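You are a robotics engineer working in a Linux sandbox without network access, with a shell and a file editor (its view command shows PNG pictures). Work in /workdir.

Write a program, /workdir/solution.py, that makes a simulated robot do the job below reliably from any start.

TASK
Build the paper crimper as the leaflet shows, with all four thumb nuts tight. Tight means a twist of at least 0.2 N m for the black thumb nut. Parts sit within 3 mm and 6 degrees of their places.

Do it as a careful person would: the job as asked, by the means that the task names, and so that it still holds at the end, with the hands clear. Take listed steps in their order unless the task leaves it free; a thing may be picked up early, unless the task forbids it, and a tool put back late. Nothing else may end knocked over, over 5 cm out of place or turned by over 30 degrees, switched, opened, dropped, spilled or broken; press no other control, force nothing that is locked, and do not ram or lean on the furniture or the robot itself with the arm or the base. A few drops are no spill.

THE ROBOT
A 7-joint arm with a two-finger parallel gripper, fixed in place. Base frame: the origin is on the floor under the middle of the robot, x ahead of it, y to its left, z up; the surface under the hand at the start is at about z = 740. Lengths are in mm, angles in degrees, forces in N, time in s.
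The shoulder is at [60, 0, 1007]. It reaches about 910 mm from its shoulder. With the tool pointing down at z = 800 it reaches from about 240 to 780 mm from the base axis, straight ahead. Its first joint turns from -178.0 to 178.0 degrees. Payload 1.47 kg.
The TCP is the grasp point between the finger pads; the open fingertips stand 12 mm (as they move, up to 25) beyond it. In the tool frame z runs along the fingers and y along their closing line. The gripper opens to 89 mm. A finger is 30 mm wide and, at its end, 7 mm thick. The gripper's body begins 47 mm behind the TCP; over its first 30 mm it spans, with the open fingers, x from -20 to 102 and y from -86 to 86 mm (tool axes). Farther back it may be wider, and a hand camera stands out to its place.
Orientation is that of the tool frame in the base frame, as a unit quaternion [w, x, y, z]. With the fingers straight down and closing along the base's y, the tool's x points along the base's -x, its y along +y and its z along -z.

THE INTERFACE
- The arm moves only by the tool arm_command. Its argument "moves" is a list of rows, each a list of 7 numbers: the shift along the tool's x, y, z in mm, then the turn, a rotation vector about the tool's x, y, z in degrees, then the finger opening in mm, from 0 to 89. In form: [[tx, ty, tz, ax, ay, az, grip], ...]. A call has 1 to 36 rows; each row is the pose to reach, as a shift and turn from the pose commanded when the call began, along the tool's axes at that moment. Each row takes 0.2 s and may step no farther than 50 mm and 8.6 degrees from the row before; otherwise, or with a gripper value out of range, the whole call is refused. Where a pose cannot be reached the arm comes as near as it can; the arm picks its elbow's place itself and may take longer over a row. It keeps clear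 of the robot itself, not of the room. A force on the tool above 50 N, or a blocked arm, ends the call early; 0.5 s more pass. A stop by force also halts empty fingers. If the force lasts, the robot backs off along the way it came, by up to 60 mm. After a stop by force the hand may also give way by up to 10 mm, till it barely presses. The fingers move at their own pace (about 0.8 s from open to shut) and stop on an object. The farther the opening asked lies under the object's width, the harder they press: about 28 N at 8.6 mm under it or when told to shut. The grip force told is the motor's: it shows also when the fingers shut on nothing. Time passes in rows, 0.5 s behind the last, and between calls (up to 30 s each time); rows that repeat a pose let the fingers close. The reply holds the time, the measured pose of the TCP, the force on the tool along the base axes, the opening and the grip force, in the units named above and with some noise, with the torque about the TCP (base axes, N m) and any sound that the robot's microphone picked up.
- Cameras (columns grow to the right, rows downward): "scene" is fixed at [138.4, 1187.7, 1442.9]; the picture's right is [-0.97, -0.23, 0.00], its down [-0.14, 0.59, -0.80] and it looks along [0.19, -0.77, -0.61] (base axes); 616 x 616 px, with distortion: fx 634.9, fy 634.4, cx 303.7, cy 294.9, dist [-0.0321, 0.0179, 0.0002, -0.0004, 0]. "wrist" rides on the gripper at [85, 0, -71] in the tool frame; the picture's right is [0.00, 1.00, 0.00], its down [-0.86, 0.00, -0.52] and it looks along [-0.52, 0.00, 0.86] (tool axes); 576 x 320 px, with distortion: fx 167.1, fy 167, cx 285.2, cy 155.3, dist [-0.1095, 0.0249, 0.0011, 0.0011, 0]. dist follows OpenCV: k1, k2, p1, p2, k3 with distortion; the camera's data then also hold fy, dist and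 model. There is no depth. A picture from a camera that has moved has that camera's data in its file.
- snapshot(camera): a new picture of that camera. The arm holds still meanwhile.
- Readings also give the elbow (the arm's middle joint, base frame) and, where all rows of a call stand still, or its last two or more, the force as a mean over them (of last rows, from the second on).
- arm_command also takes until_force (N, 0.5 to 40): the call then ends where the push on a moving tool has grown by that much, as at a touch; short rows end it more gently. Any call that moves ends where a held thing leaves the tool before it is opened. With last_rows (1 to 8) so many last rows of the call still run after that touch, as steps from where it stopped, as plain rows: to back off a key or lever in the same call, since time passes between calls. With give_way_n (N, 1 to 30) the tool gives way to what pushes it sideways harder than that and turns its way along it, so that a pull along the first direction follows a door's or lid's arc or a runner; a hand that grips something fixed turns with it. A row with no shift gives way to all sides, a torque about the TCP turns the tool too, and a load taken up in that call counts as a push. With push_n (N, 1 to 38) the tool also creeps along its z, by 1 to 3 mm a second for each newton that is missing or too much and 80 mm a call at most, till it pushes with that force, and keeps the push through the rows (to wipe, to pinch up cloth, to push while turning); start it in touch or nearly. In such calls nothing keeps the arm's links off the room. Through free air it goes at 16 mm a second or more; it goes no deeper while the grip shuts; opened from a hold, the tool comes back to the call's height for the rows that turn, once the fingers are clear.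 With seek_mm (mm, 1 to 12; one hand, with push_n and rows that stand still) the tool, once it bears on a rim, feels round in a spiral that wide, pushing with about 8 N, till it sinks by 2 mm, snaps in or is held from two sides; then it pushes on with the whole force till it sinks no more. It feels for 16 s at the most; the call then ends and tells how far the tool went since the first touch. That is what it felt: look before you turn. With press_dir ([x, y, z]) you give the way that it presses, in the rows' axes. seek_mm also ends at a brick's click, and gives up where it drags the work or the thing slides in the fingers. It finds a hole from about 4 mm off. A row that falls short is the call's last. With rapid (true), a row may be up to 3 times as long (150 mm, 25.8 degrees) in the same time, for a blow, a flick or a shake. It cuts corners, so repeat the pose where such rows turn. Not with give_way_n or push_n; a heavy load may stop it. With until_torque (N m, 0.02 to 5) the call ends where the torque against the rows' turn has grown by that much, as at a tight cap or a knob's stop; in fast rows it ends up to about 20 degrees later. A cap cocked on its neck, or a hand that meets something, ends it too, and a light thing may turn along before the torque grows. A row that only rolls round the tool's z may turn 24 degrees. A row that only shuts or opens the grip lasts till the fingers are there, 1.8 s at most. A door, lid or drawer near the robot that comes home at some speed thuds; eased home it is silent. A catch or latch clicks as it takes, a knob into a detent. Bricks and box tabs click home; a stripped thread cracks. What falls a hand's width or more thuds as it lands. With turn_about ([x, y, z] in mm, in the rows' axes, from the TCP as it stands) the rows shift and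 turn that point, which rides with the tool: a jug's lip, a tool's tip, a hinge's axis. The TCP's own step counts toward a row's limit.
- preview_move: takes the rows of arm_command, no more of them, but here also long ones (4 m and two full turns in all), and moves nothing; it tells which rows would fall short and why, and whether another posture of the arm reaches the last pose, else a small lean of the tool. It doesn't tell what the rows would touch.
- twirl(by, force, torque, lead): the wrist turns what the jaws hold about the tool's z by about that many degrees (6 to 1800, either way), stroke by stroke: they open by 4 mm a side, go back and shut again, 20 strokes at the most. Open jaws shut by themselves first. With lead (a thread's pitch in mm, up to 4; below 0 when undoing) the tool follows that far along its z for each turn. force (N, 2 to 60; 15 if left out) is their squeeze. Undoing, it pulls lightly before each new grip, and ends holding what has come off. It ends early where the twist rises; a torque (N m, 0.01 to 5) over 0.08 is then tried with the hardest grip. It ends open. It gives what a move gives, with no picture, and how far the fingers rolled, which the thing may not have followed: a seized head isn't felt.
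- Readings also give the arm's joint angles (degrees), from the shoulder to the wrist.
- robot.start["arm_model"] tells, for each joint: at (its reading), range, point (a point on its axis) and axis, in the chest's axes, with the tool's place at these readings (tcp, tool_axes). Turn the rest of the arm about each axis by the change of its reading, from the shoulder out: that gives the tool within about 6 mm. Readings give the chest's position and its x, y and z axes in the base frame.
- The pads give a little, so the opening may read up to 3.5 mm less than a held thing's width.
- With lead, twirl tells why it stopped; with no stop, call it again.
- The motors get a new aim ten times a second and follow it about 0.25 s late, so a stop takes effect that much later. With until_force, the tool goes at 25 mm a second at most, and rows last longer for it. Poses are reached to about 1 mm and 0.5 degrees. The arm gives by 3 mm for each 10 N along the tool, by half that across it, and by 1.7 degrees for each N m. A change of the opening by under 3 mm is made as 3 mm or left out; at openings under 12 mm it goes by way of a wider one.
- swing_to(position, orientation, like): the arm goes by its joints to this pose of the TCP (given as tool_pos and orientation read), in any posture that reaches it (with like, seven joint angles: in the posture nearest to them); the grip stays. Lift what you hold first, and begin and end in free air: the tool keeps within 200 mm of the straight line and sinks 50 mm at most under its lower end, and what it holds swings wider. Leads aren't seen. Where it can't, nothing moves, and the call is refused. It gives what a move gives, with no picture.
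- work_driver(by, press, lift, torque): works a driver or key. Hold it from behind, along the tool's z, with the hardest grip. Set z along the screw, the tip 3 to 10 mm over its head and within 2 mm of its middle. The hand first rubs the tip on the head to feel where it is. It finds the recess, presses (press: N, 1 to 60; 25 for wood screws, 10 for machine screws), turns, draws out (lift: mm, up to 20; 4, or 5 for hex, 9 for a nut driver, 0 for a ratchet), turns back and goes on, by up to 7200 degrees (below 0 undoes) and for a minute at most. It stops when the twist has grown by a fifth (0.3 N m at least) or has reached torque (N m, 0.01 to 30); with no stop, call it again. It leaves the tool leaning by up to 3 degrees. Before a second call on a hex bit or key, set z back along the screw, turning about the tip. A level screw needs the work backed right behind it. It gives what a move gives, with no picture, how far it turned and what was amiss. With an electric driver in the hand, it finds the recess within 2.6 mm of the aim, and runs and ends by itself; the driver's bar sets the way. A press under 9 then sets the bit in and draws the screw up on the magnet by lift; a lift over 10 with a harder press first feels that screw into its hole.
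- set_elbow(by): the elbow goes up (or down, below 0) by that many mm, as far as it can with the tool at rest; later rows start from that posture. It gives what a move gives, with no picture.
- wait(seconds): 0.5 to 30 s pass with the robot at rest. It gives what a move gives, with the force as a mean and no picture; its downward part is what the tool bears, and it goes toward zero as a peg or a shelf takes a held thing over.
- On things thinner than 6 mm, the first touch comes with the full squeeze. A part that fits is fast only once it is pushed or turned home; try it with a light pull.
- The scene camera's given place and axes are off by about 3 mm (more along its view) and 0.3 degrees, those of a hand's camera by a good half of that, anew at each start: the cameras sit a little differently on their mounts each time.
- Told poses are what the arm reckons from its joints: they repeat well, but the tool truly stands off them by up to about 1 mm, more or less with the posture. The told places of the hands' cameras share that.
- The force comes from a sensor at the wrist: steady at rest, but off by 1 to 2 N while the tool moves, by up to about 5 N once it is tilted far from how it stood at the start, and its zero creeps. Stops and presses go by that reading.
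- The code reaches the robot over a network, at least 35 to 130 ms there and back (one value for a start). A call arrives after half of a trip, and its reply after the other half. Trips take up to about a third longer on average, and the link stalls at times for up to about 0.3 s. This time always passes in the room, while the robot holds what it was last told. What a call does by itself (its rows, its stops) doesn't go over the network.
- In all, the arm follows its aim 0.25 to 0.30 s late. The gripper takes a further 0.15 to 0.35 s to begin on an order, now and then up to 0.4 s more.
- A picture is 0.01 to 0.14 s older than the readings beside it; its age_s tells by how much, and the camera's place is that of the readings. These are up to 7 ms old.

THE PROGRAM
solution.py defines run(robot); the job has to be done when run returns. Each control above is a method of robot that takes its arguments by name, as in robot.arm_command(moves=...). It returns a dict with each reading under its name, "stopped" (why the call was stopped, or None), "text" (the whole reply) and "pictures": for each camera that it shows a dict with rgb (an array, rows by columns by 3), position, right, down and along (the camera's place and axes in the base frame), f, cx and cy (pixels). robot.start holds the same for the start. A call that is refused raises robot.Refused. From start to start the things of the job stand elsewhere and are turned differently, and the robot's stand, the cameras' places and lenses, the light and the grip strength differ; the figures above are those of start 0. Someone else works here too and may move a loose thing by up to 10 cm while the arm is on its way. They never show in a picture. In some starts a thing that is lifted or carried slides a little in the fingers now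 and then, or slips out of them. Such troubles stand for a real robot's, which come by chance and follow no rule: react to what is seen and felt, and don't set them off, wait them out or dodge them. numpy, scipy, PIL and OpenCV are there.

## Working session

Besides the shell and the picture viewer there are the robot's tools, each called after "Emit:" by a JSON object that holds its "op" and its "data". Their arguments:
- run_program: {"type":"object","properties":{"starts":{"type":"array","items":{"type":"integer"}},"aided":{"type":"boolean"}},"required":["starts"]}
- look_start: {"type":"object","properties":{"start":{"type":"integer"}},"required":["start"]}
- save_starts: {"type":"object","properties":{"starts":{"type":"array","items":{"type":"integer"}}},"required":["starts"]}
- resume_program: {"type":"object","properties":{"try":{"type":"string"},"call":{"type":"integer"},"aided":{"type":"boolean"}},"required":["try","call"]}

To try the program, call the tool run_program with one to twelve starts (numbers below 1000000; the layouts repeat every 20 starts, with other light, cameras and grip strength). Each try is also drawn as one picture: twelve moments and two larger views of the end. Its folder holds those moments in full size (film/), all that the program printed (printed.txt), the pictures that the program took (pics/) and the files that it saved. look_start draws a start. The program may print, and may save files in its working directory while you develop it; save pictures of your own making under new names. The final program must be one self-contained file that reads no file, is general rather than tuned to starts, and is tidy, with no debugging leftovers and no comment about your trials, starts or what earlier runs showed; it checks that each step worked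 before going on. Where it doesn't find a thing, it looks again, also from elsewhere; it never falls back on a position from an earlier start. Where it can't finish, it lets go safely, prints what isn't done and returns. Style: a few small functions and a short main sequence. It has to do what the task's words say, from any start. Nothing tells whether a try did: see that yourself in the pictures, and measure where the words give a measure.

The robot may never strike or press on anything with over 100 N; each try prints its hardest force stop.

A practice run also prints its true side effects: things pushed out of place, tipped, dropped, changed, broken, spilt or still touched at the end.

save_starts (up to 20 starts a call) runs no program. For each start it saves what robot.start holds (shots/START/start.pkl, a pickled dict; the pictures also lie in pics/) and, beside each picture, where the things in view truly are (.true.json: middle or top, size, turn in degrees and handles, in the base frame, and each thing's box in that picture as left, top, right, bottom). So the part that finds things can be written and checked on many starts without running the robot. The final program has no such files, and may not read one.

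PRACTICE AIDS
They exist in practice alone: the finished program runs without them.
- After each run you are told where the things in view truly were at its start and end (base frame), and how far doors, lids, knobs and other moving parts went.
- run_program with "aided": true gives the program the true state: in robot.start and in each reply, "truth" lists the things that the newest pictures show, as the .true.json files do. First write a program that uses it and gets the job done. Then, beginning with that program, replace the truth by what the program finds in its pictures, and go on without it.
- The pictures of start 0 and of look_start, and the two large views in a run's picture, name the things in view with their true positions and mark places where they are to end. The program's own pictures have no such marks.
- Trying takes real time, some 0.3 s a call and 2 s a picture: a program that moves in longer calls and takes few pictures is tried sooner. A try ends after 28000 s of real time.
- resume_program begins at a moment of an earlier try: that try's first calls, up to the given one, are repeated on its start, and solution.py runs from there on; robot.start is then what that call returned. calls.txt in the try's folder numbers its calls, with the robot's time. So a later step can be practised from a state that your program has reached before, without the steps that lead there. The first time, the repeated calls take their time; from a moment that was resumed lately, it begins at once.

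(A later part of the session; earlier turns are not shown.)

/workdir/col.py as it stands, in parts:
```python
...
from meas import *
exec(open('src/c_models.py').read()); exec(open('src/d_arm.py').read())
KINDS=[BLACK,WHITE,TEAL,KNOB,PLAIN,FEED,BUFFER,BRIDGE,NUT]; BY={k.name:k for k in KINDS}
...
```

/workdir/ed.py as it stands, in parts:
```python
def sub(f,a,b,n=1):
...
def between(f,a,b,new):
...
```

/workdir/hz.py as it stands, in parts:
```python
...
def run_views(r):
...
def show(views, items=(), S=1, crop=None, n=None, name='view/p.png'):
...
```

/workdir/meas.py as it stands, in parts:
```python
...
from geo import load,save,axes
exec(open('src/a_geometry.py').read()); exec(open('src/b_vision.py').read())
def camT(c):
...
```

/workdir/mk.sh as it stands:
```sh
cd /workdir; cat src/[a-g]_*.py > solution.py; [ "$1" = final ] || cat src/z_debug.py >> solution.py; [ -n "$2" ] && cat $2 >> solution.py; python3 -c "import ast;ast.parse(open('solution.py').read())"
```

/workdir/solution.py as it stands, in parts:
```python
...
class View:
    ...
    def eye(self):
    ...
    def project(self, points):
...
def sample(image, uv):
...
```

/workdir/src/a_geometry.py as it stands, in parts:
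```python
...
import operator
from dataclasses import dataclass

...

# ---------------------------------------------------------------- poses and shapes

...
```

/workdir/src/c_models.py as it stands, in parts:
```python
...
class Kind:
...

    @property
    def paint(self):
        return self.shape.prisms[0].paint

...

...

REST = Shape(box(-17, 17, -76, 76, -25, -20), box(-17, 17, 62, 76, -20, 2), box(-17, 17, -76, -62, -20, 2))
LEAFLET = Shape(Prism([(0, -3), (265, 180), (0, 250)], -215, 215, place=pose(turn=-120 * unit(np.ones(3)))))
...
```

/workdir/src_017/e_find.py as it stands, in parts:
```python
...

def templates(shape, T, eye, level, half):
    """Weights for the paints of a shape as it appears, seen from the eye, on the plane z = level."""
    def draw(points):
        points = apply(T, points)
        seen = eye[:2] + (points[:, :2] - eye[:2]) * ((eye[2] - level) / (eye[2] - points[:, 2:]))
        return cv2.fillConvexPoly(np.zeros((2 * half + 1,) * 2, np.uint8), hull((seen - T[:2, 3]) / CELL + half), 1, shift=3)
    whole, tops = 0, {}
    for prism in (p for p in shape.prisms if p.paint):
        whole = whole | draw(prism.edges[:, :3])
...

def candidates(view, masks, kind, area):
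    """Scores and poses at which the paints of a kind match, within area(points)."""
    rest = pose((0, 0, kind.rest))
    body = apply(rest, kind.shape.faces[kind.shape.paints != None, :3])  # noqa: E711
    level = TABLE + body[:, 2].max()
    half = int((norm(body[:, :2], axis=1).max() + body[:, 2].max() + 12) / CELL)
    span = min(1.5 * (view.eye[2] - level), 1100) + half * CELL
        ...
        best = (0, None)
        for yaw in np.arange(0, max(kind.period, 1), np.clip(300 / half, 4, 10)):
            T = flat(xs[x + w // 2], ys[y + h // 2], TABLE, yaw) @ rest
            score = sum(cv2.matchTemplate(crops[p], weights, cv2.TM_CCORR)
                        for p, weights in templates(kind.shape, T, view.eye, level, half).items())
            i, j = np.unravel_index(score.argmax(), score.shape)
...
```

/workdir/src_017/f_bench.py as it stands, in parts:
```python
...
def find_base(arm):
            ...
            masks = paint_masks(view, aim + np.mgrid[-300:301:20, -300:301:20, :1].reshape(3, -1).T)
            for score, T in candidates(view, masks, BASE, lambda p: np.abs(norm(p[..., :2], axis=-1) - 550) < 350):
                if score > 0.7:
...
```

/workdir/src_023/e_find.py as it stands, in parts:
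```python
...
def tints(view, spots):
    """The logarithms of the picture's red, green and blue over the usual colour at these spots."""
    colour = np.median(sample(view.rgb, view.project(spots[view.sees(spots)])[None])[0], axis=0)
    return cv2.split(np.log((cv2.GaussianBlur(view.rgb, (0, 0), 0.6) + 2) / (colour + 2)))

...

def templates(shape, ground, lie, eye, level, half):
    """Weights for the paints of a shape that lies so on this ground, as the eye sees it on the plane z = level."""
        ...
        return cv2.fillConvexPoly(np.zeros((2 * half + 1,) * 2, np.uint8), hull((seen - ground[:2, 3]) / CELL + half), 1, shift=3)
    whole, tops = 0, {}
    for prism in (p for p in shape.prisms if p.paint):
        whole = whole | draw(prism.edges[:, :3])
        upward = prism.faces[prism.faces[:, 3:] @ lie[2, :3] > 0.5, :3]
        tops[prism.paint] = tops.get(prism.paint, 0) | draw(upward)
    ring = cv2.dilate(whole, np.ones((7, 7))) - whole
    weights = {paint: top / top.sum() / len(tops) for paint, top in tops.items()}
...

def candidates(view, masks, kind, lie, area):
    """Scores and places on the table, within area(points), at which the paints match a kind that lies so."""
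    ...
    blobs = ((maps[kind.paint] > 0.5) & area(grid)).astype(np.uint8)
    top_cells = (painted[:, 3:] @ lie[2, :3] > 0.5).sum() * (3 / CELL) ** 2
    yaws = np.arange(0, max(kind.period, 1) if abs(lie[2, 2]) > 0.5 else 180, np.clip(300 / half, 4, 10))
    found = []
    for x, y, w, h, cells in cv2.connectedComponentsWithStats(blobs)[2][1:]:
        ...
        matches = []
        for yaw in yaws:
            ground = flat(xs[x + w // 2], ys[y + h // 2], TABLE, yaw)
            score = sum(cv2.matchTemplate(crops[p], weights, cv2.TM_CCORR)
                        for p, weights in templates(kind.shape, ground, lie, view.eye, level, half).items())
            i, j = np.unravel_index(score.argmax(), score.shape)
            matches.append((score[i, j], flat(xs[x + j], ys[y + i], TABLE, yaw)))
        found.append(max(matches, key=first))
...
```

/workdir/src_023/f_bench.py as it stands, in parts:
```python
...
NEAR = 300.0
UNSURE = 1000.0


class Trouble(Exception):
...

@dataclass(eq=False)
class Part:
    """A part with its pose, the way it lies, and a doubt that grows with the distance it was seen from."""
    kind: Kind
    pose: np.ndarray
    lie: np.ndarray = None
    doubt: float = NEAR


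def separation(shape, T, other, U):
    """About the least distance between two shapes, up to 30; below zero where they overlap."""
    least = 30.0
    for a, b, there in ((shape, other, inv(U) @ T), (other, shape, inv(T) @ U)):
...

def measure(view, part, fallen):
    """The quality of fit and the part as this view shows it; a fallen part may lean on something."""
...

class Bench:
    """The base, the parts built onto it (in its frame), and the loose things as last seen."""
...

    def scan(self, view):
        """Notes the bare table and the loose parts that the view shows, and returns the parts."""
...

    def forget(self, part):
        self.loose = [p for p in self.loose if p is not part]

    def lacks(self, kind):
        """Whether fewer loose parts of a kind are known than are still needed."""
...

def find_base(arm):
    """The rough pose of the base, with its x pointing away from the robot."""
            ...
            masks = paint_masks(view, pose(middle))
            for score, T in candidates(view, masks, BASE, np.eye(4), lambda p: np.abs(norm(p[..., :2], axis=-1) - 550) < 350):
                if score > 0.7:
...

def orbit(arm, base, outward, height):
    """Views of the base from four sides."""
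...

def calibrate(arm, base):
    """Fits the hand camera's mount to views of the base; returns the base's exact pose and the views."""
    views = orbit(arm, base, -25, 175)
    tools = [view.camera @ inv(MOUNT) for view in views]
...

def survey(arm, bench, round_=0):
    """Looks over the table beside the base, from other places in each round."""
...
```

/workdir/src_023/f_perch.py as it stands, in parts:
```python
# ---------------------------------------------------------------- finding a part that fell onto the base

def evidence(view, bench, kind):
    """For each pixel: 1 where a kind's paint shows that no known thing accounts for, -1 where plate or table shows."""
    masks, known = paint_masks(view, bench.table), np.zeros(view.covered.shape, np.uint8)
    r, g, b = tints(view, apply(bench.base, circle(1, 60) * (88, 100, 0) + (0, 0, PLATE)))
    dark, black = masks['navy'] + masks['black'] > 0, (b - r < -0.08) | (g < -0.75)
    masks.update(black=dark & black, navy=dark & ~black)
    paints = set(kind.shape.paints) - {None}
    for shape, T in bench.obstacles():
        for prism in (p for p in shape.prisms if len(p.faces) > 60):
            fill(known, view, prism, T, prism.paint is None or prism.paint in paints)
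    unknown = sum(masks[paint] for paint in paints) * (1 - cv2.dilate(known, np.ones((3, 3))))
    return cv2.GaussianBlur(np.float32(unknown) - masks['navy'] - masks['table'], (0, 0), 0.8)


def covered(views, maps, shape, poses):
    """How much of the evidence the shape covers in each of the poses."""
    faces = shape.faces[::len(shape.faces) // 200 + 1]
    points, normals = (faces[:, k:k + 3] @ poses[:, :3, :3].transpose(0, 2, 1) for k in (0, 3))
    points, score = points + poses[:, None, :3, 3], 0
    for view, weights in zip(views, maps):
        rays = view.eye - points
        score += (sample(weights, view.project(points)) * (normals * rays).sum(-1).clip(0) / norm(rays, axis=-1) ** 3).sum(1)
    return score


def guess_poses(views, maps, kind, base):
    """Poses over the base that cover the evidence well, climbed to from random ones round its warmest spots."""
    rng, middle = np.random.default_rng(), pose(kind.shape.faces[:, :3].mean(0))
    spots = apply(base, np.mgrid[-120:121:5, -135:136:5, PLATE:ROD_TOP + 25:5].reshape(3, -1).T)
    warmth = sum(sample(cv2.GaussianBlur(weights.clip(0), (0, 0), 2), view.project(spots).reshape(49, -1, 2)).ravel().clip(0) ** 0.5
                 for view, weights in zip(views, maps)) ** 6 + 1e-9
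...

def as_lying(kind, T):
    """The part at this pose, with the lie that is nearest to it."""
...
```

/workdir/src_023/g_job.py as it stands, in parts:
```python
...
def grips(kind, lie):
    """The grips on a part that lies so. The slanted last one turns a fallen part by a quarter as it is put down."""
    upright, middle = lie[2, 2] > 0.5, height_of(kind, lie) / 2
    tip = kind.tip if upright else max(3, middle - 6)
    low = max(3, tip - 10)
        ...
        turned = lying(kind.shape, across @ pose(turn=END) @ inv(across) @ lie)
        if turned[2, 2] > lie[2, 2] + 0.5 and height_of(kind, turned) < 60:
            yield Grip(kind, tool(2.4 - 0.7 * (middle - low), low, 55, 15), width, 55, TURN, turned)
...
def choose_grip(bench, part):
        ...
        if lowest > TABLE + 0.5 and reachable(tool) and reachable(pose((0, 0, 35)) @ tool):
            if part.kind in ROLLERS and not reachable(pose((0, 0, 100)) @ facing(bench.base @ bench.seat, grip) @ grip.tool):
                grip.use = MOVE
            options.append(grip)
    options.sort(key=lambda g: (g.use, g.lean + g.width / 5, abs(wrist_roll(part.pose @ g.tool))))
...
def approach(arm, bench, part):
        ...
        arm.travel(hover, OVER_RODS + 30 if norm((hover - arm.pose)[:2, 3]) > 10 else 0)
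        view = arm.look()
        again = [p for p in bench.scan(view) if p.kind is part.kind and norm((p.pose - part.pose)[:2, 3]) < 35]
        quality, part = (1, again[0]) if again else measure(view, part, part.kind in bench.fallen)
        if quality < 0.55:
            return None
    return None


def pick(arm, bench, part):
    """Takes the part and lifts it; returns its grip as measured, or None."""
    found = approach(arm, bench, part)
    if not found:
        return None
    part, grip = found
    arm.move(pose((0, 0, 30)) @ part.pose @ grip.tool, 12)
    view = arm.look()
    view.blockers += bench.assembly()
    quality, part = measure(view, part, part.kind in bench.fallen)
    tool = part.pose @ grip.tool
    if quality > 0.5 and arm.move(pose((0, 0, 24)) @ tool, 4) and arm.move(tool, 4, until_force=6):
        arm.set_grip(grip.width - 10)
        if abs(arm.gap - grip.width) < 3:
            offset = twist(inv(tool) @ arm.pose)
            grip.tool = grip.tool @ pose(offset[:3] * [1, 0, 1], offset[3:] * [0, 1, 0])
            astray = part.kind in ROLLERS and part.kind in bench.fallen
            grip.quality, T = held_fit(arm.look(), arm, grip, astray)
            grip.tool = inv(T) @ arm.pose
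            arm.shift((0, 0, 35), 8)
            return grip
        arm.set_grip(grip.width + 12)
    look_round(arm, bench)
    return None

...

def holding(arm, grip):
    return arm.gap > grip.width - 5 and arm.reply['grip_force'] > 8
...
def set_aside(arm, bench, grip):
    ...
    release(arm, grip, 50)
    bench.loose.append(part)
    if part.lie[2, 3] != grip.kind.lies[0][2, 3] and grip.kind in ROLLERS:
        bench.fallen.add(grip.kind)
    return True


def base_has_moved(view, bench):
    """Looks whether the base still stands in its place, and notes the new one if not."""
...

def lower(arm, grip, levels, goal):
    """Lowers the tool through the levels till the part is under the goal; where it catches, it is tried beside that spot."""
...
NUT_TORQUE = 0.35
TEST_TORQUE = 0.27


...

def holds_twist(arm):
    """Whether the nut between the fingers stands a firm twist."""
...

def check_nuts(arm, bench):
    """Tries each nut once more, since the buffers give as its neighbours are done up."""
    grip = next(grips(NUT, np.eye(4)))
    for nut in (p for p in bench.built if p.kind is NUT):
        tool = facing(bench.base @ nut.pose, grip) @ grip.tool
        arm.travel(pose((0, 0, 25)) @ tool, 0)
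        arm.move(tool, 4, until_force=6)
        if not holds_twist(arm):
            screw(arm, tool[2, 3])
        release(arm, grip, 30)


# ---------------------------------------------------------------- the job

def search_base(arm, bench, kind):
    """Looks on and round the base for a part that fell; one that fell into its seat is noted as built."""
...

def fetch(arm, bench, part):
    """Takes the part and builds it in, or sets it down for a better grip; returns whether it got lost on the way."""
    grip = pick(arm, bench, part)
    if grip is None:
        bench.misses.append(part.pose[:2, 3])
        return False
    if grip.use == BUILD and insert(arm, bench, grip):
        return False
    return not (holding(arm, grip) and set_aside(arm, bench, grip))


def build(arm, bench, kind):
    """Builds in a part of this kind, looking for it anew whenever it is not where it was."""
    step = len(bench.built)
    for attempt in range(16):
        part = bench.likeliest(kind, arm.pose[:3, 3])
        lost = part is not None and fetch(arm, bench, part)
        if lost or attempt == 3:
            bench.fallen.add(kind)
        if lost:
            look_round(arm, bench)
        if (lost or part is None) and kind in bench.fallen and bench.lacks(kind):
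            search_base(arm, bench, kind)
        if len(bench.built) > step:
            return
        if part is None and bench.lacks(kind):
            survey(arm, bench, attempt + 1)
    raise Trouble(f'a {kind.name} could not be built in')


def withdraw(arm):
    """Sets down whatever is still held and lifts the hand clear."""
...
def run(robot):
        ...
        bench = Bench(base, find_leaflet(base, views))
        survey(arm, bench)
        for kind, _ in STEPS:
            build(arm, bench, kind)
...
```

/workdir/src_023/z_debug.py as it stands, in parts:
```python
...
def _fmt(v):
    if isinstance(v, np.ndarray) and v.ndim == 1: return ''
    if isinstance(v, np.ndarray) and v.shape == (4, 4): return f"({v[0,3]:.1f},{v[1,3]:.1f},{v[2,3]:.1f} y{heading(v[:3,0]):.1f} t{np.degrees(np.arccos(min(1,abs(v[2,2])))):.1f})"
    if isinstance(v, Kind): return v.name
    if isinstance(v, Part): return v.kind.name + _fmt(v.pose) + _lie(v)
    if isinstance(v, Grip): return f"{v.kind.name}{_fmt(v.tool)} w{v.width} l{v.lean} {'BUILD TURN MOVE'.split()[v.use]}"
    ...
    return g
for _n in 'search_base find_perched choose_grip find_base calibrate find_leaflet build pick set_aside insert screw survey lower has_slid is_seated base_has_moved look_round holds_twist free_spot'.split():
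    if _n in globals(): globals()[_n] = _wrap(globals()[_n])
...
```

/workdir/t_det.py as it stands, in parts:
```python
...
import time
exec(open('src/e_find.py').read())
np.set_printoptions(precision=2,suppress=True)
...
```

```bash
cd /workdir; python3 - <<'E'
from ed import *
# ---- e_find: upright parts only
between('e_find.py','def templates(','    whole, tops','''def templates(shape, T, eye, level, half):
    """Weights for the paints of an upright shape at this pose, as the eye sees it on the plane z = level."""
    def draw(points):
        points = apply(T, points)
        seen = eye[:2] + (points[:, :2] - eye[:2]) * ((eye[2] - level) / (eye[2] - points[:, 2:]))
        image = np.zeros((2 * half + 1,) * 2, np.uint8)
        return cv2.fillConvexPoly(image, hull((seen - T[:2, 3]) / CELL + half), 1, shift=3)
''')
sub('e_find.py','''        upward = prism.faces[prism.faces[:, 3:] @ lie[2, :3] > 0.5, :3]
        tops[prism.paint] = tops.get(prism.paint, 0) | draw(upward)
''','''        tops[prism.paint] = tops.get(prism.paint, 0) | draw(prism.faces[prism.faces[:, 5] > 0.5, :3])
''')
between('e_find.py','def candidates(','    span =','''def candidates(view, masks, kind, area):
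    """Scores and poses on the table, within area(points), at which the paints match an upright part of a kind."""
    painted, rise = kind.shape.faces[kind.shape.paints.astype(bool)], TABLE + kind.lies[0][2, 3]
    level = rise + painted[:, 2].max()
    half = int((norm(painted[:, :2], axis=1).max() + level - TABLE + 12) / CELL)
''')
sub('e_find.py','''    top_cells = (painted[:, 3:] @ lie[2, :3] > 0.5).sum() * (3 / CELL) ** 2
    yaws = np.arange(0, max(kind.period, 1) if abs(lie[2, 2]) > 0.5 else 180, np.clip(300 / half, 4, 10))
''','''    top_cells = (painted[:, 5] > 0.5).sum() * (3 / CELL) ** 2
''')
sub('e_find.py','''        for yaw in yaws:
            ground = flat(xs[x + w // 2], ys[y + h // 2], TABLE, yaw)
            score = sum(cv2.matchTemplate(crops[p], weights, cv2.TM_CCORR)
                        for p, weights in templates(kind.shape, ground, lie, view.eye, level, half).items())
''','''        for yaw in np.arange(0, max(kind.period, 1), np.clip(300 / half, 4, 10)):
            weights = templates(kind.shape, flat(xs[x + w // 2], ys[y + h // 2], rise, yaw), view.eye, level, half)
            score = sum(cv2.matchTemplate(crops[p], weights[p], cv2.TM_CCORR) for p in weights)
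''')
sub('e_find.py','flat(xs[x + j], ys[y + i], TABLE, yaw)','flat(xs[x + j], ys[y + i], rise, yaw)')
sub('e_find.py','''    colour = np.median(sample(view.rgb, view.project(spots[view.sees(spots)])[None])[0], axis=0)
''','''    seen = view.sees(spots)
    colour = np.median(sample(view.rgb, view.project(spots[seen] if seen.any() else spots)[None])[0], axis=0)
''')
# ---- f_bench
between('f_bench.py','@dataclass(eq=False)','def separation','''@dataclass(eq=False)
class Part:
    """A part with its pose and the way it lies. The doubt grows with the distance that it was seen from, and is
    zero if it was seen from all sides. A perched part does not lie flat on the table."""
    kind: Kind
    pose: np.ndarray
    lie: np.ndarray = None
    doubt: float = NEAR
    perched: bool = False


''')
between('f_bench.py','def measure(','class Bench','''def measure(view, part):
    """The quality of fit and the part as this view shows it."""
    if part.perched:
        quality, T = refine([view], part.kind.shape, part.pose, (1, 1, 1, 1.5, 1.5, 1.5), part.pose)
    else:
        quality, T = locate(view, part.kind.shape, part.pose, ON_TABLE, part.pose @ inv(part.lie))
    return quality, replace(part, pose=T, doubt=part.doubt and max(norm(T[:3, 3] - view.eye), NEAR))


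def sightings(view, masks, kind, area):
    """The parts of a kind that the view shows upright on the table, the best fitting first."""
    shape, lie, found = kind.shape, kind.lies[0], []
    tops = shape.faces[shape.faces[:, 5] > 0.5, :3] * [1.2, 1.1, 1]
    for score, T in candidates(view, masks, kind, area):
        round_it = view.project(apply(T @ inv(lie), circle(shape.radius + 12, 24)))
        if (score > (0.66 if kind in ROLLERS else 0.78) and view.sees(apply(T, tops)).mean() > 0.92 and
                sample(masks['table'], round_it[None]).mean() > 0.35):
            quality, part = measure(view, Part(kind, T, lie))
            if quality > 0.5:
                found.append((quality, part))
            elif part.doubt > NEAR:
                found.append((quality, Part(kind, T, lie, part.doubt + UNSURE)))
    return [part for _, part in sorted(found, key=first, reverse=True)]


''')
between('f_bench.py','    def scan(','    def forget','''    def in_area(self, view, points):
        """Which of the points lie over the table and are seen steeply enough."""
        x, y, _ = np.moveaxis(apply(inv(self.table), points), -1, 0)
        steep = norm(points[..., :2] - view.eye[:2], axis=-1) < 1.5 * (view.eye[2] - TABLE)
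        return steep & (x > -245) & (x < 400) & (np.abs(y) < 700) & (norm(points[..., :2], axis=-1) > 170)

    def scan(self, view):
        """Notes the bare table and the upright parts that the view shows, but none of a kind of which one fell."""
        view = view.behind(self.assembly() + [(LEAFLET, self.leaflet)])
        masks, seen = paint_masks(view, self.table), []
        patches = self.spots[:, None] + np.vstack([circle(20, 6), circle(45, 14)])
        self.bare = np.maximum(self.bare, sample(masks['table'], view.project(patches)).mean(1))

        def outranks(old, new):
            larger = old.kind.paint == new.kind.paint and KINDS.index(old.kind) < KINDS.index(new.kind)
            return old in seen or old.doubt < new.doubt or (larger and new.doubt > NEAR)
        for kind in (k for k in KINDS if self.needs(k) and k not in self.fallen):
            for part in sightings(view, masks, kind, functools.partial(self.in_area, view)):
                clash = [p for p in self.loose if overlap(p, part) or (p in seen and in_line(view.eye, p, part))]
                if not any(outranks(p, part) for p in clash):
                    seen.append(part)
                    self.loose = [p for p in self.loose if p not in clash] + [part]
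                    if kind in ROLLERS and part.doubt < UNSURE:
                        self.rests[kind] = part.pose
        return seen

''')
between('f_bench.py','    def lacks(','def find_base','''    def needs(self, kind):
        return sum(k is kind for k, _ in STEPS[len(self.built):])

    def lacks(self, kind):
        """Whether fewer loose parts of a kind are known than are still needed."""
        return sum(p.kind is kind and p.doubt < UNSURE for p in self.loose) < self.needs(kind)

    def likeliest(self, kind, spot):
        """The loose part of a kind that fell, or else that is surest, was missed least often and lies nearest."""
        def cost(part):
            misses = sum(norm(part.pose[:2, 3] - miss) < 25 for miss in self.misses)
            return part.doubt > 0, (part.doubt > UNSURE) * 1500 + misses * 1000 + norm((part.pose[:3, 3] - spot)[:2])
        return min((p for p in self.loose if p.kind is kind), key=cost, default=None)


''')
sub('f_bench.py','''            for score, T in candidates(view, masks, BASE, np.eye(4), lambda p: np.abs(norm(p[..., :2], axis=-1) - 550) < 350):''',
'''            for score, T in candidates(view, masks, BASE, lambda p: np.abs(norm(p[..., :2], axis=-1) - 550) < 350):''')
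between('f_bench.py','def orbit(','def calibrate','''def orbit(arm, spot, outward, height):
    """Views of a spot from four sides."""
    arm.grip, views = 89, []
    for roll, higher in [(135, 40), (45, 0), (-45, 40), (-135, 0)]:
        tool = flat(*spot[:2], 0, heading(spot - SHOULDER) + roll) @ pose((outward, 0, 0)) @ DOWN
        arm.travel(within_reach(tool, TABLE + height + higher), 0 if views else HIGH)
        views.append(arm.look())
    return views


''')
sub('f_bench.py','orbit(arm, base, -25, 175)','orbit(arm, base[:3, 3], -25, 175)')
sub('f_bench.py','UNSURE = 1000.0\n','UNSURE = 1000.0\nHIGH = TABLE + 205\n')
between('f_bench.py','def survey(',None,'''def survey(arm, bench, round_):
    """Views of the table beside the base, from other places in each round."""
    for y in np.array([-380, -130, 130, 380]) + (0, 70, -70)[round_ % 3]:
        spot = apply(bench.table, (-60 + 30 * (round_ % 2), y, 0))
        side = heading(spot - SHOULDER)
        side += wrap(heading(bench.table[:3, 0]) - side, 180)
        for lean in (0, 30):
            arm.grip = 89
            arm.travel(within_reach(flat(*spot, side) @ pose(turn=(0, -lean, 0)) @ DOWN, TABLE + 240), HIGH)
            yield arm.look()


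def look_round(arm):
    """Lifts the empty hand and looks at what lies under it."""
    arm.shift((0, 0, 30), 10)
    arm.move(within_reach(arm.aim, max(HIGH, arm.aim[2, 3])), 20)
    arm.set_grip(89)
    return arm.look()


def base_has_moved(view, bench):
    """Looks whether the base still stands in its place, and notes the new one if not."""
    def fit(T, *sigmas):
        for sigma in sigmas:
            quality, T = locate(view.behind(bench.assembly()[1:]), BASE.shape, T, sigma)
        return quality, T
    quality, T = fit(bench.base, (2, 2, 0.01, 0.01, 0.01, 0.5))
    if quality < 0.45:
        quality, T = fit(bench.base, (45, 45, 0.01, 0.01, 0.01, 12), ON_TABLE)
    shift = apply(T, circle(70, 8)) - apply(bench.base, circle(70, 8))
    moved = quality > 0.4 and norm(shift, axis=1).max() > 3.2
    if moved:
        bench.base = T
    return moved


def measure_base(arm, bench):
    """Measures the base's place anew from four sides; returns the views."""
    views = orbit(arm, bench.base[:3, 3], 10, HIGH - TABLE)
    base_has_moved(views[1], bench)
    quality, T = refine([view.behind(bench.assembly()[1:]) for view in views], BASE.shape, bench.base, ON_TABLE, bench.base)
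    if quality > 0.4:
        bench.base = T
    return views


''')
sub('a_geometry.py','from dataclasses import dataclass','from dataclasses import dataclass, replace')
# ---- f_perch
between('f_perch.py','# ------','def covered','''# ---------------------------------------------------------------- finding a part that fell

def evidence(view, bench, kind):
    """For each pixel: 1 where a kind's paint shows that no known thing accounts for, -1 where plate or table shows."""
    masks, paints = paint_masks(view, bench.table), set(kind.shape.paints) - {None}
    known, plate = np.zeros((2, *view.covered.shape), np.uint8)
    fill(plate, view, BASE.shape.prisms[0], bench.base, 1)
    r, g, b = tints(view, apply(bench.base, circle(1, 60) * (88, 100, 0) + (0, 0, PLATE)))
    dark = masks['navy'] + masks['black'] > 0
    black = (b - r < -0.08) | (g < -0.75) | (cv2.dilate(plate, np.ones((3, 3))) == 0)
    masks.update(black=dark & black, navy=dark & ~black)
    for shape, T in bench.obstacles():
        for prism in (p for p in shape.prisms if len(p.faces) > 60):
            fill(known, view, prism, T, prism.paint is None or prism.paint in paints)
    unknown = sum(masks[paint] for paint in paints) * (1 - cv2.dilate(known, np.ones((3, 3))))
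    return cv2.GaussianBlur(np.float32(unknown) - masks['navy'] - masks['table'], (0, 0), 0.8)


def suspects(view, bench, kind):
    """The spots on the table beside the base at which the view shows a patch of such evidence."""
    grid = apply(bench.table, np.mgrid[-250:400:CELL, -700:700:CELL, 10:11].T[0])
    warm = (sample(evidence(view, bench, kind), view.project(grid)) > 0.5) & bench.in_area(view, grid)
    _, _, stats, middles = cv2.connectedComponentsWithStats(cv2.morphologyEx(np.uint8(warm), cv2.MORPH_OPEN, np.ones((4, 4))))
    spots = [grid[round(y), round(x)] for (x, y), cells in zip(middles[1:], stats[1:, 4])
             if cells * CELL ** 2 > 0.15 * kind.shape.radius ** 2]
    return [spot for spot in spots if BASE.shape.distance(apply(inv(bench.base), [spot]))[0] > 0 and
            LEAFLET.distance(apply(inv(bench.leaflet), [spot]))[0] > 5 and norm((spot - SHOULDER)[:2]) < 900]


''')
between('f_perch.py','def guess_poses','    warmth =','''def guess_poses(views, maps, kind, spot):
    """Poses round a spot that cover the evidence well, climbed to from random ones where it is warmest."""
    rng, middle = np.random.default_rng(), pose(kind.shape.faces[:, :3].mean(0))
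    spots = np.mgrid[-135:136:5, -135:136:5, 8:ROD_TOP + 25:5].reshape(3, -1).T + (*spot[:2], TABLE)
''')
sub('f_perch.py','reshape(49, -1, 2)','reshape(55, -1, 2)')
between('f_perch.py','def as_lying',None,'''def as_lying(views, kind, T):
    """The part at this pose in its nearest lie; laid flat on the table if it nearly lies so."""
    axis = np.array((0, 1, 0) if kind in ROLLERS else (0, 0, 1))
    alike = [T @ pose(turn=angle * axis) for angle in range(0, 360, 5 if kind in ROLLERS else kind.period or 5)]
    T, lie = max(itertools.product(alike, kind.lies[::-1]), key=lambda c: c[0][2, :3] @ c[1][2, :3])
    ground = T @ inv(lie)
    if kind not in ROLLERS and abs(ground[2, 3] - TABLE) < 5 and ground[2, 2] > 0.95:
        ground = flat(*ground[:2, 3], TABLE, heading(ground[:3, 0]))
        level = refine(views, kind.shape, ground @ lie, ON_TABLE, ground)[1]
        if support(views, kind.shape, level) > 0.75 * support(views, kind.shape, T):
            return Part(kind, level, lie, 0)
    return Part(kind, T, lie, 0, perched=True)


def is_possible(bench, part):
    """Whether a part can lie so: not far from its lie, over the table, and not inside the plate or a built part."""
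    points = apply(part.pose, part.kind.shape.faces[:, :3])
    solids = [(BASE.shape.prisms[0], bench.base)] + bench.assembly()[1:]
    return (part.pose[2, :3] @ part.lie[2, :3] > 0.5 and points[:, 2].min() > TABLE - 4 and
            all((solid.distance(apply(inv(T), points)) < -4).mean() < 0.05 for solid, T in solids))


def find_fallen(views, bench, kind, spot):
    """The part of this kind that best explains what the views show round a spot, or None."""
    shape, maps = kind.shape, [evidence(view, bench, kind) for view in views]
    views, middle = [view.behind(bench.assembly()) for view in views], pose(shape.faces[:, :3].mean(0))

    def settle(T):
        for sigma in (4, 2):
            T = refine(views, shape, T, np.repeat([sigma, 2 * sigma], 3), T @ middle)[1]
        return T

    def fit(T):
        return support(views, shape, T)
    best = max(map(settle, guess_poses(views, maps, kind, spot)), key=fit)
    rolled = [best @ middle @ pose(turn=(angle, 0, 0)) @ inv(middle) for angle in (90, 180, 270) if kind.tumbles]
    parts = [as_lying(views, kind, T) for T in [best, *map(settle, rolled)]]
    part = max((p for p in parts if is_possible(bench, p)), key=lambda p: fit(p.pose), default=None)
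    if part and refine(views, shape, part.pose, [0.1] * 6, part.pose)[0] > 0.5:
        seen, whole = (covered(views, weights, shape, part.pose[None])[0] for weights in (maps, [v.covered for v in views]))
        return part if seen > 0.15 * whole else None
    return None


def inspect(arm, bench, kind, spot):
    """Looks for a part at a spot from four sides: from close by where there is room for that."""
    low = within_reach(pose(spot) @ DOWN, TABLE + 130)
    if norm((spot - bench.base[:3, 3])[:2]) < 1:
        views = measure_base(arm, bench)
    elif norm((low - bench.base)[:2, 3]) > 215 and LEAFLET.distance(apply(inv(bench.leaflet), [low[:3, 3]]))[0] > 100:
        views = orbit(arm, spot, 10, 90)
    else:
        views = orbit(arm, spot, 10, HIGH - TABLE)
    return find_fallen(views, bench, kind, spot)


def recover(arm, bench, kind, round_):
    """Looks for a part that is astray: under the hand, on the base, and then all over the table."""
    tried = []
    for view in itertools.chain([look_round(arm)], survey(arm, bench, round_)):
        here, middle = view.blockers[0][1][:3, 3], bench.base[:3, 3]
        spots = [(norm((spot - here)[:2]), spot) for spot in suspects(view, bench, kind)]
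        for _, spot in sorted(spots + [(norm((middle - here)[:2]) - 90, middle)], key=first):
            if all(norm((spot - other)[:2]) > 60 for other in tried):
                tried.append(spot)
                part = inspect(arm, bench, kind, spot)
                if part:
                    return bench.note(part)
    return None


''')
sub('f_bench.py','''    def forget(self, part):''','''    def note(self, part):
        """Notes a part that was found astray: as built if it fell right into its seat."""
        seats = [self.seat @ flat(0, 0, 0, yaw) for yaw in range(0, 360, part.kind.period or 5)]
        for seat in seats if part.kind is not NUT else []:
            off = twist(inv(self.base @ seat) @ part.pose)
            if norm(off[:3]) < 4 and norm(off[3:]) < 6:
                return self.built.append(Part(part.kind, seat))
        self.loose = [p for p in self.loose if not overlap(p, part)] + [part]

    def forget(self, part):''')
# ---- g_job
sub('g_job.py','''    upright, middle = lie[2, 2] > 0.5, height_of(kind, lie) / 2
''','''    def uprightness(lie):
        return lie[2, 2] if OVER in kind.tumbles else abs(lie[2, 2])
    upright, middle = uprightness(lie) > 0.5, height_of(kind, lie) / 2
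''')
sub('g_job.py','if turned[2, 2] > lie[2, 2] + 0.5 and','if uprightness(turned) > uprightness(lie) + 0.5 and')
sub('g_job.py','''            if part.kind in ROLLERS and not reachable(pose((0, 0, 100)) @ facing(bench.base @ bench.seat, grip) @ grip.tool):
                grip.use = MOVE
''','''            over_seat = pose((0, 0, 100)) @ facing(bench.base @ bench.seat, grip) @ grip.tool
            unsure = part.perched and OVER in part.kind.tumbles
            if grip.use == BUILD and (unsure or part.kind in ROLLERS and not reachable(over_seat)):
                grip.use = MOVE
''')
between('g_job.py','        view = arm.look()\n        again','def holding','''        view = arm.look()
        again = [p for p in bench.scan(view) if p.kind is part.kind and norm((p.pose - part.pose)[:2, 3]) < 35]
        quality, part = (1, again[0]) if again else measure(view.behind(bench.assembly()), part)
        if quality < (0.55 if part.doubt else 0.35):
            return None
    return None


def pick(arm, bench, part):
    """Takes the part and lifts it; returns its grip as measured, or None."""
    found = approach(arm, bench, part)
    if not found:
        return None
    part, grip = found
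    arm.move(pose((0, 0, 30)) @ part.pose @ grip.tool, 12, **{'until_force': 6} if part.perched else {})
    quality, part = measure(arm.look().behind(bench.assembly()), part)
    tool = part.pose @ grip.tool
    if quality > (0.5 if part.doubt else 0.35) and arm.move(pose((0, 0, 24)) @ tool, 4) and arm.move(tool, 4, until_force=6):
        arm.set_grip(grip.width - 10)
        if abs(arm.gap - grip.width) < 3:
            offset = twist(inv(tool) @ arm.pose)
            grip.tool = grip.tool @ pose(offset[:3] * [1, 0, 1], offset[3:] * [0, 1, 0])
            grip.quality, T = held_fit(arm.look(), arm, grip, part.perched)
            grip.tool = inv(T) @ arm.pose
            arm.shift((0, 0, 35), 8)
            return grip
        arm.set_grip(grip.width + 12)
    bench.scan(look_round(arm))
    return None


''')
sub('g_job.py','''    bench.loose.append(part)
    if part.lie[2, 3] != grip.kind.lies[0][2, 3] and grip.kind in ROLLERS:
        bench.fallen.add(grip.kind)
    return True
''','''    if grip.kind in ROLLERS and part.lie is not grip.kind.lies[0]:
        bench.fallen.add(grip.kind)
    if grip.kind not in bench.fallen:
        bench.loose.append(part)
    return True
''')
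sub('c_models.py','''    @property
    def lies(self):''','''    @functools.cached_property
    def lies(self):''')
between('g_job.py','def base_has_moved','def lower','')
sub('g_job.py','''        view = arm.look()
        view.blockers += bench.assembly()
        seat = bench.base @ part.pose
        quality, T = locate(view, part.kind.shape''','''        view, seat = arm.look().behind(bench.assembly()), bench.base @ part.pose
        quality, T = locate(view, part.kind.shape''')
between('g_job.py','def holds_twist','# ---------------------------------------------------------------- the job','''def check_nuts(arm, bench):
    """Draws each nut up once more, since the buffers give as its neighbours are done up."""
    grip = next(grips(NUT, np.eye(4)))
    for nut in (p for p in bench.built if p.kind is NUT):
        tool = facing(bench.base @ nut.pose, grip) @ grip.tool
        if not (arm.travel(pose((0, 0, 25)) @ tool, 0) and arm.move(tool, 4, until_force=6)):
            raise Trouble('a thumb nut cannot be reached')
        screw(arm, tool[2, 3])
        release(arm, grip, 30)


''')
sub('g_job.py','TEST_TORQUE = 0.27\n','')
between('g_job.py','def search_base','def withdraw','''def fetch(arm, bench, part):
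    """Takes the part and builds it in, or sets it down for a better grip; notes if it gets lost on the way."""
    grip = pick(arm, bench, part)
    if grip is None:
        bench.misses.append(part.pose[:2, 3])
    elif grip.use != BUILD or not insert(arm, bench, grip):
        if not (holding(arm, grip) and set_aside(arm, bench, grip)):
            bench.fallen.add(part.kind)
        elif grip.use == BUILD:
            measure_base(arm, bench)


def build(arm, bench, kind):
    """Builds in a part of this kind, looking for it anew whenever it is not where it was."""
    step = len(bench.built)
    for attempt in range(1, 16):
        if kind in bench.fallen and bench.lacks(kind):
            recover(arm, bench, kind, attempt)
        elif bench.likeliest(kind, arm.pose[:3, 3]) is None:
            scan_table(arm, bench, attempt)
        part = bench.likeliest(kind, arm.pose[:3, 3])
        if part and len(bench.built) == step:
            fetch(arm, bench, part)
        if len(bench.built) > step:
            return
        if attempt == 4:
            bench.fallen.add(kind)
    raise Trouble(f'a {kind.name} could not be built in')


''')
sub('g_job.py','        survey(arm, bench)\n','        scan_table(arm, bench, 0)\n')
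sub('f_bench.py','''def look_round(arm):''','''def scan_table(arm, bench, round_):
    for view in survey(arm, bench, round_):
        bench.scan(view)


def look_round(arm):''')
sub('z_debug.py',"'search_base find_perched choose_grip find_base calibrate find_leaflet build pick set_aside insert screw survey lower has_slid is_seated base_has_moved look_round holds_twist free_spot'","'recover inspect suspects find_fallen measure_base choose_grip find_base calibrate find_leaflet build pick set_aside insert screw scan_table lower has_slid is_seated base_has_moved look_round free_spot'")
sub('z_debug.py',"    if isinstance(v, np.ndarray) and v.ndim == 1: return ''","    if isinstance(v, np.ndarray) and v.ndim == 1: return f'({v[0]:.0f},{v[1]:.0f})' if len(v) == 3 else ''")
sub('z_debug.py',"return v.kind.name + _fmt(v.pose) + _lie(v)","return v.kind.name + _fmt(v.pose) + _lie(v) + '^' * v.perched")
E
bash mk.sh final; python3 -c "
exec(open('solution.py').read()); print(KNOB.lies[0] is KNOB.lies[0], BRIDGE.shape.paints.astype(bool).mean())"; python3 -m pyflakes solution.py 2>&1 | head
```

```text
True 1.0
python3.13: No module named pyflakes
```

```bash
cd /workdir; python3 - <<'E'
from ed import *
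sub('f_perch.py',"here, middle = view.blockers[0][1][:3, 3], bench.base[:3, 3]","here, middle = arm.pose[:3, 3], bench.base[:3, 3]")
sub('c_models.py',"REST = Shape(box(-17, 17, -76, 76, -25, -20), box(-17, 17, 62, 76, -20, 2), box(-17, 17, -76, -62, -20, 2))",
"REST = Shape(*[box(-17, 17, *span, paint='wood') for span in [(-76, 76, -25, -20), (62, 76, -20, 2), (-76, -62, -20, 2)]])")
E
cat > t10.py <<'E'
"""t10.py RUNPATTERN : offline find_fallen on all saved perch pickles"""
from hz import *
import multiprocessing as mp
def load(f):
    d=pickle.load(open(f,'rb')); base,leaf,built,loose,tr=d[:5]
    b=Bench(base,leaf); b.built=[Part(KINDS[k],T) for k,T in built]; b.loose=[Part(KINDS[k],T) for k,T in loose]
    spot=base[:3,3]
    if len(d)>5: b.table,b.rests,spot=d[5],{KINDS[k]:T for k,T in d[6]},d[7]
    r=f.split('/')[-2]; n=int(re.search(r'perch(\d+)',f)[1]); snaps,view,_=run_views(r)
    return b,[view(c) for c in [s for s in snaps if s<=n][-4:]],spot,tr,r,n
def lie(p): return 'UP' if p.lie[2,2]>.5 else 'OVER' if p.lie[2,2]<-.5 else 'SIDE' if abs(p.lie[2,1])>.5 else 'END'
def one(f):
    b,vs,spot,tr,r,n=load(f); K=STEPS[len(b.built)][0]; t=time.time(); p=find_fallen(vs,b,K,spot); s=''
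    if p:
        maps=[evidence(v,b,K) for v in vs]; vv=[v.behind(b.assembly()) for v in vs]
        c=covered(vs,maps,K.shape,p.pose[None])[0]/covered(vs,[v.covered for v in vs],K.shape,p.pose[None])[0]
        s=f"{apply(p.pose,K.shape.faces[:,:3].mean(0)).round().tolist()} {lie(p)}{'^'*p.perched} tilt{np.degrees(np.arccos(min(1,p.pose[2,2]))):.0f} q={refine(vv,K.shape,p.pose,[.1]*6,p.pose)[0]:.2f} cov={c:.2f} grip={(lambda g:g and (g.use,g.lean))(choose_grip(b,p))}"
    return f"{r[-2:]}@{n} s{len(b.built)} {K.name[:6]} {time.time()-t:.0f}s {s} true {tr}"
if __name__=='__main__':
    fs=sorted(f for a in sys.argv[1:] for f in glob.glob(f'/workdir/runs/{a}*/perch*.pkl')+glob.glob(f'/workdir/runs/{a}*.pkl'))
    cv2.setNumThreads(1)
    with mp.Pool(4) as P:
        for s in P.imap(one,fs): print(s,flush=True)
E
nproc; OMP_NUM_THREADS=1 python3 t10.py 023
```

```text
2
60@227 s2 knob r 9s [426.0, 313.0, 788.0] UP^ tilt16 q=0.75 cov=0.86 grip=(0, -8) true [([426.0, 317.0, 787.0], 31)]
60@275 s3 white  6s  true []
60@321 s3 white  6s  true []
60@378 s4 white  9s [354.0, 173.0, 779.0] SIDE^ tilt88 q=0.83 cov=0.78 grip=(1, 55) true []
61@250 s4 white  10s [529.0, -81.0, 796.0] UP^ tilt1 q=0.95 cov=0.65 grip=(0, 0) true [([529.0, -81.0, 795.0], 0)]
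61@262 s4 white  10s [529.0, -81.0, 796.0] UP^ tilt0 q=0.95 cov=0.65 grip=(0, 0) true [([529.0, -81.0, 795.0], 0)]
61@316 s4 white  9s [529.0, -81.0, 796.0] UP^ tilt1 q=0.96 cov=0.65 grip=(0, 0) true [([529.0, -81.0, 795.0], 0)]
61@358 s4 white  10s [529.0, -81.0, 796.0] UP^ tilt1 q=0.97 cov=0.66 grip=(0, 0) true [([529.0, -81.0, 795.0], 0)]
61@404 s4 white  10s [529.0, -81.0, 796.0] UP^ tilt0 q=0.95 cov=0.64 grip=(0, 0) true [([529.0, -81.0, 795.0], 0)]
61@459 s4 white  11s [529.0, -81.0, 796.0] UP^ tilt1 q=0.96 cov=0.66 grip=(0, 0) true [([529.0, -81.0, 795.0], 0)]
64@113 s0 black  7s [481.0, 47.0, 767.0] UP^ tilt1 q=0.73 cov=0.81 grip=(2, 30) true [([480.0, 48.0, 767.0], 0)]
64@208 s1 black  8s [541.0, 85.0, 769.0] SIDE^ tilt111 q=0.72 cov=0.86 grip=(2, 0) true [([540.0, 86.0, 769.0], 113)]
64@255 s1 black  6s  true []
64@288 s1 black  7s  true []
65@100 s1 black  12s [577.0, 165.0, 767.0] UP^ tilt0 q=0.85 cov=0.84 grip=None true [([577.0, 165.0, 767.0], 0)]
65@118 s1 black  11s [577.0, 165.0, 767.0] UP^ tilt0 q=0.82 cov=0.84 grip=None true [([577.0, 165.0, 767.0], 0)]
65@136 s1 black  10s [577.0, 165.0, 767.0] UP^ tilt0 q=0.82 cov=0.84 grip=None true [([577.0, 165.0, 767.0], 0)]
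65@154 s1 black  10s [577.0, 165.0, 767.0] UP^ tilt0 q=0.83 cov=0.85 grip=None true [([577.0, 165.0, 767.0], 0)]
65@200 s1 black  11s [577.0, 165.0, 767.0] UP^ tilt0 q=0.83 cov=0.83 grip=None true [([577.0, 165.0, 767.0], 0)]
68@480 s8 feed b 15s [585.0, 235.0, 783.0] UP^ tilt19 q=0.94 cov=0.94 grip=(2, 54) true [([584.0, 235.0, 784.0], 20)]
68@825 s8 feed b 14s [587.0, 238.0, 783.0] UP^ tilt19 q=0.93 cov=0.95 grip=(2, 54) true [([586.0, 238.0, 784.0], 20)]
68@88 s0 black  8s [520.0, 218.0, 767.0] UP^ tilt0 q=0.83 cov=0.90 grip=(2, 10) true [([519.0, 218.0, 767.0], 0)]
69@1018 s7 teal s 11s [531.0, 218.0, 826.0] UP^ tilt2 q=0.87 cov=0.63 grip=(2, 0) true [([530.0, 218.0, 825.0], 0)]
69@1056 s7 teal s 11s [531.0, 218.0, 826.0] UP^ tilt2 q=0.91 cov=0.63 grip=(2, 0) true [([530.0, 218.0, 825.0], 0)]
69@117 s1 black  9s [509.0, 109.0, 767.0] UP^ tilt2 q=0.67 cov=0.78 grip=(2, np.float64(24.0)) true [([509.0, 109.0, 767.0], 0)]
69@302 s5 plain  6s  true []
69@314 s5 plain  6s  true []
69@352 s5 plain  6s  true []
69@503 s7 teal s 11s [531.0, 219.0, 826.0] UP^ tilt4 q=0.86 cov=0.63 grip=(2, 0) true [([530.0, 218.0, 825.0], 0)]
69@515 s7 teal s 11s [531.0, 218.0, 826.0] UP^ tilt2 q=0.89 cov=0.62 grip=(2, 0) true [([530.0, 218.0, 825.0], 0)]
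69@553 s7 teal s 11s [531.0, 218.0, 826.0] UP^ tilt2 q=0.92 cov=0.62 grip=(2, 0) true [([530.0, 218.0, 825.0], 0)]
69@592 s7 teal s 11s [531.0, 219.0, 826.0] UP^ tilt4 q=0.84 cov=0.63 grip=(2, 0) true [([530.0, 218.0, 825.0], 0)]
69@631 s7 teal s 10s [531.0, 218.0, 826.0] UP^ tilt2 q=0.91 cov=0.63 grip=(2, 0) true [([530.0, 218.0, 825.0], 0)]
69@668 s7 teal s 11s [531.0, 218.0, 826.0] UP^ tilt2 q=0.88 cov=0.64 grip=(2, 0) true [([530.0, 218.0, 825.0], 0)]
69@707 s7 teal s 11s [530.0, 219.0, 826.0] UP^ tilt2 q=0.90 cov=0.62 grip=(2, 0) true [([530.0, 218.0, 825.0], 0)]
69@746 s7 teal s 11s [531.0, 218.0, 826.0] UP^ tilt2 q=0.91 cov=0.62 grip=(2, 0) true [([530.0, 218.0, 825.0], 0)]
69@784 s7 teal s 11s [531.0, 218.0, 826.0] UP^ tilt2 q=0.90 cov=0.64 grip=(2, 0) true [([530.0, 218.0, 825.0], 0)]
69@822 s7 teal s 12s [531.0, 218.0, 826.0] UP^ tilt2 q=0.91 cov=0.62 grip=(2, 0) true [([530.0, 218.0, 825.0], 0)]
69@861 s7 teal s 10s [530.0, 218.0, 825.0] UP^ tilt2 q=0.89 cov=0.63 grip=(2, 0) true [([530.0, 218.0, 825.0], 0)]
69@900 s7 teal s 12s [531.0, 218.0, 826.0] UP^ tilt2 q=0.93 cov=0.63 grip=(2, 0) true [([530.0, 218.0, 825.0], 0)]
69@93 s1 black  9s [509.0, 109.0, 767.0] UP^ tilt3 q=0.67 cov=0.77 grip=(2, np.float64(24.0)) true [([509.0, 109.0, 767.0], 0)]
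69@939 s7 teal s 10s [531.0, 218.0, 826.0] UP^ tilt2 q=0.93 cov=0.62 grip=(2, 0) true [([530.0, 218.0, 825.0], 0)]
69@978 s7 teal s 8s [531.0, 219.0, 826.0] UP^ tilt4 q=0.84 cov=0.62 grip=(2, 0) true [([530.0, 218.0, 825.0], 0)]
70@247 s1 black  5s  true []
```

```bash
cd /workdir; cat > t11.py <<'E'
"""Monte Carlo: is there a grip for a part lying on the plate / assembly?"""
from t10 import *
b,vs,spot,tr,r,n=load('/workdir/runs/023_start65/perch100.pkl')
p=find_fallen(vs,b,BLACK,spot); print('in base',twist(inv(b.base)@p.pose).round(0),[q.pose[:3,3] for q in b.built], b.base[:3,3])
near=b.obstacles(p.pose,but=p); res=[]
for g in grips(BLACK,p.lie):
    tool=p.pose@g.tool
    sep=min(separation(hand(round(g.width+12)),pose((0,0,up))@tool,*o) for up in (0,30) for o in near)
    res.append((round(sep,1),g.width,g.lean,reachable(tool),round(wrist_roll(tool)),round(stretch(tool))))
print(sorted(res,reverse=True)[:10])
show(vs,[[(BLACK.shape,p.pose)]]*4)
E
python3 t11.py
```

```text
in base [ -4. -35.  14.  -0.   0. 161.] [array([  0., -68.,  14.])] [580.18 200.33 740.29]
[(np.float64(-0.1), 22, 94, np.True_, -39, 331), (np.float64(-0.9), 22, 84, np.True_, -38, 344), (np.float64(-1.5), 22, 74, np.True_, 142, 365), (np.float64(-1.5), 22, 74, np.True_, -38, 365), (np.float64(-2.0), 22, 64, np.True_, 142, 389), (np.float64(-2.0), 22, 64, np.True_, -38, 389), (np.float64(-2.1), 74, np.float64(24.0), np.True_, -127, 498), (np.float64(-2.7), 74, np.float64(44.0), np.True_, -127, 556), (np.float64(-3.2), 74, np.float64(34.0), np.True_, -127, 526), (np.float64(-3.4), 74, 30, np.True_, -126, 551)]
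```

View /workdir/view/p.png

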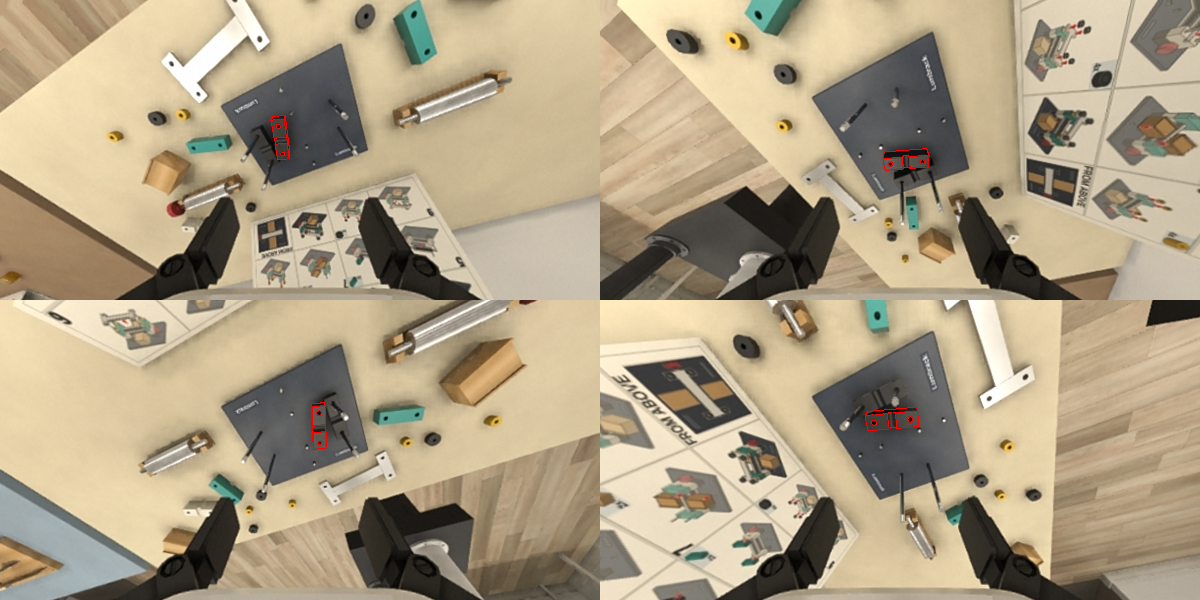

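```bash
cd /workdir; cat > t11.py <<'E'
"""Monte Carlo: is there a grip for a part lying on the plate?"""
from t10 import *
from t9 import bench_at
def case(a):
    step,seed=a; rng=np.random.default_rng(seed); K=STEPS[step][0]
    base=flat(*[(480,200),(430,250),(580,200),(500,0)][seed%4],TABLE,[0,45,0,0][seed%4]); b=bench_at(base,step)
    while True:
        lie=K.lies[rng.choice([0,0,1,-1])] if len(K.lies)>1 and K not in ROLLERS else K.lies[-1]
        T=base@flat(rng.uniform(-90,60),rng.uniform(-105,105),PLATE,rng.uniform(0,360))@lie
        if all(separation(K.shape,T,*o)>0.3 for o in b.assembly()): break
    p=Part(K,T,lie,0,True); t=time.time(); g=choose_grip(b,p)
    return step,g is not None,time.time()-t,twist(inv(base)@T)[:2].round()
if __name__=='__main__':
    steps=[int(s) for s in sys.argv[1].split(',')]; N=int(sys.argv[2])
    with mp.Pool(2) as P:
        for s in steps:
            R=P.map(case,[(s,k) for k in range(N)]); print(s,STEPS[s][0].name,'ok %.2f'%np.mean([r[1] for r in R]),'t %.1f max %.1f'%(np.mean([r[2] for r in R]),max(r[2] for r in R)),[tuple(r[3].astype(int).tolist()) for r in R if not r[1]][:10],flush=True)
E
OMP_NUM_THREADS=1 timeout 560 python3 t11.py 0,1,3,6,8,10,15 30
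```

```text
0 black side block ok 0.87 t 0.3 max 1.2 [(-32, -10), (19, 0), (12, -91), (-4, 78)]
1 black side block ok 0.87 t 0.2 max 1.0 [(-32, -10), (19, 0), (24, -19), (-4, 78)]
3 white side block ok 1.00 t 0.1 max 0.6 []
6 teal side block ok 1.00 t 0.2 max 1.1 []
8 feed block ok 0.97 t 0.2 max 1.1 [(41, 20)]
10 yellow buffer ok 0.37 t 1.0 max 4.2 [(11, 95), (-51, 57), (-17, 106), (38, -103), (38, 59), (65, -36), (-64, 73), (46, -62), (-36, 43), (-21, 100)]
15 black thumb nut ok 0.60 t 1.7 max 4.9 [(5, 98), (-54, 63), (-17, 107), (38, -103), (-48, -51), (45, -62), (-36, 43), (-80, 46), (46, -41), (-49, -42)]
```

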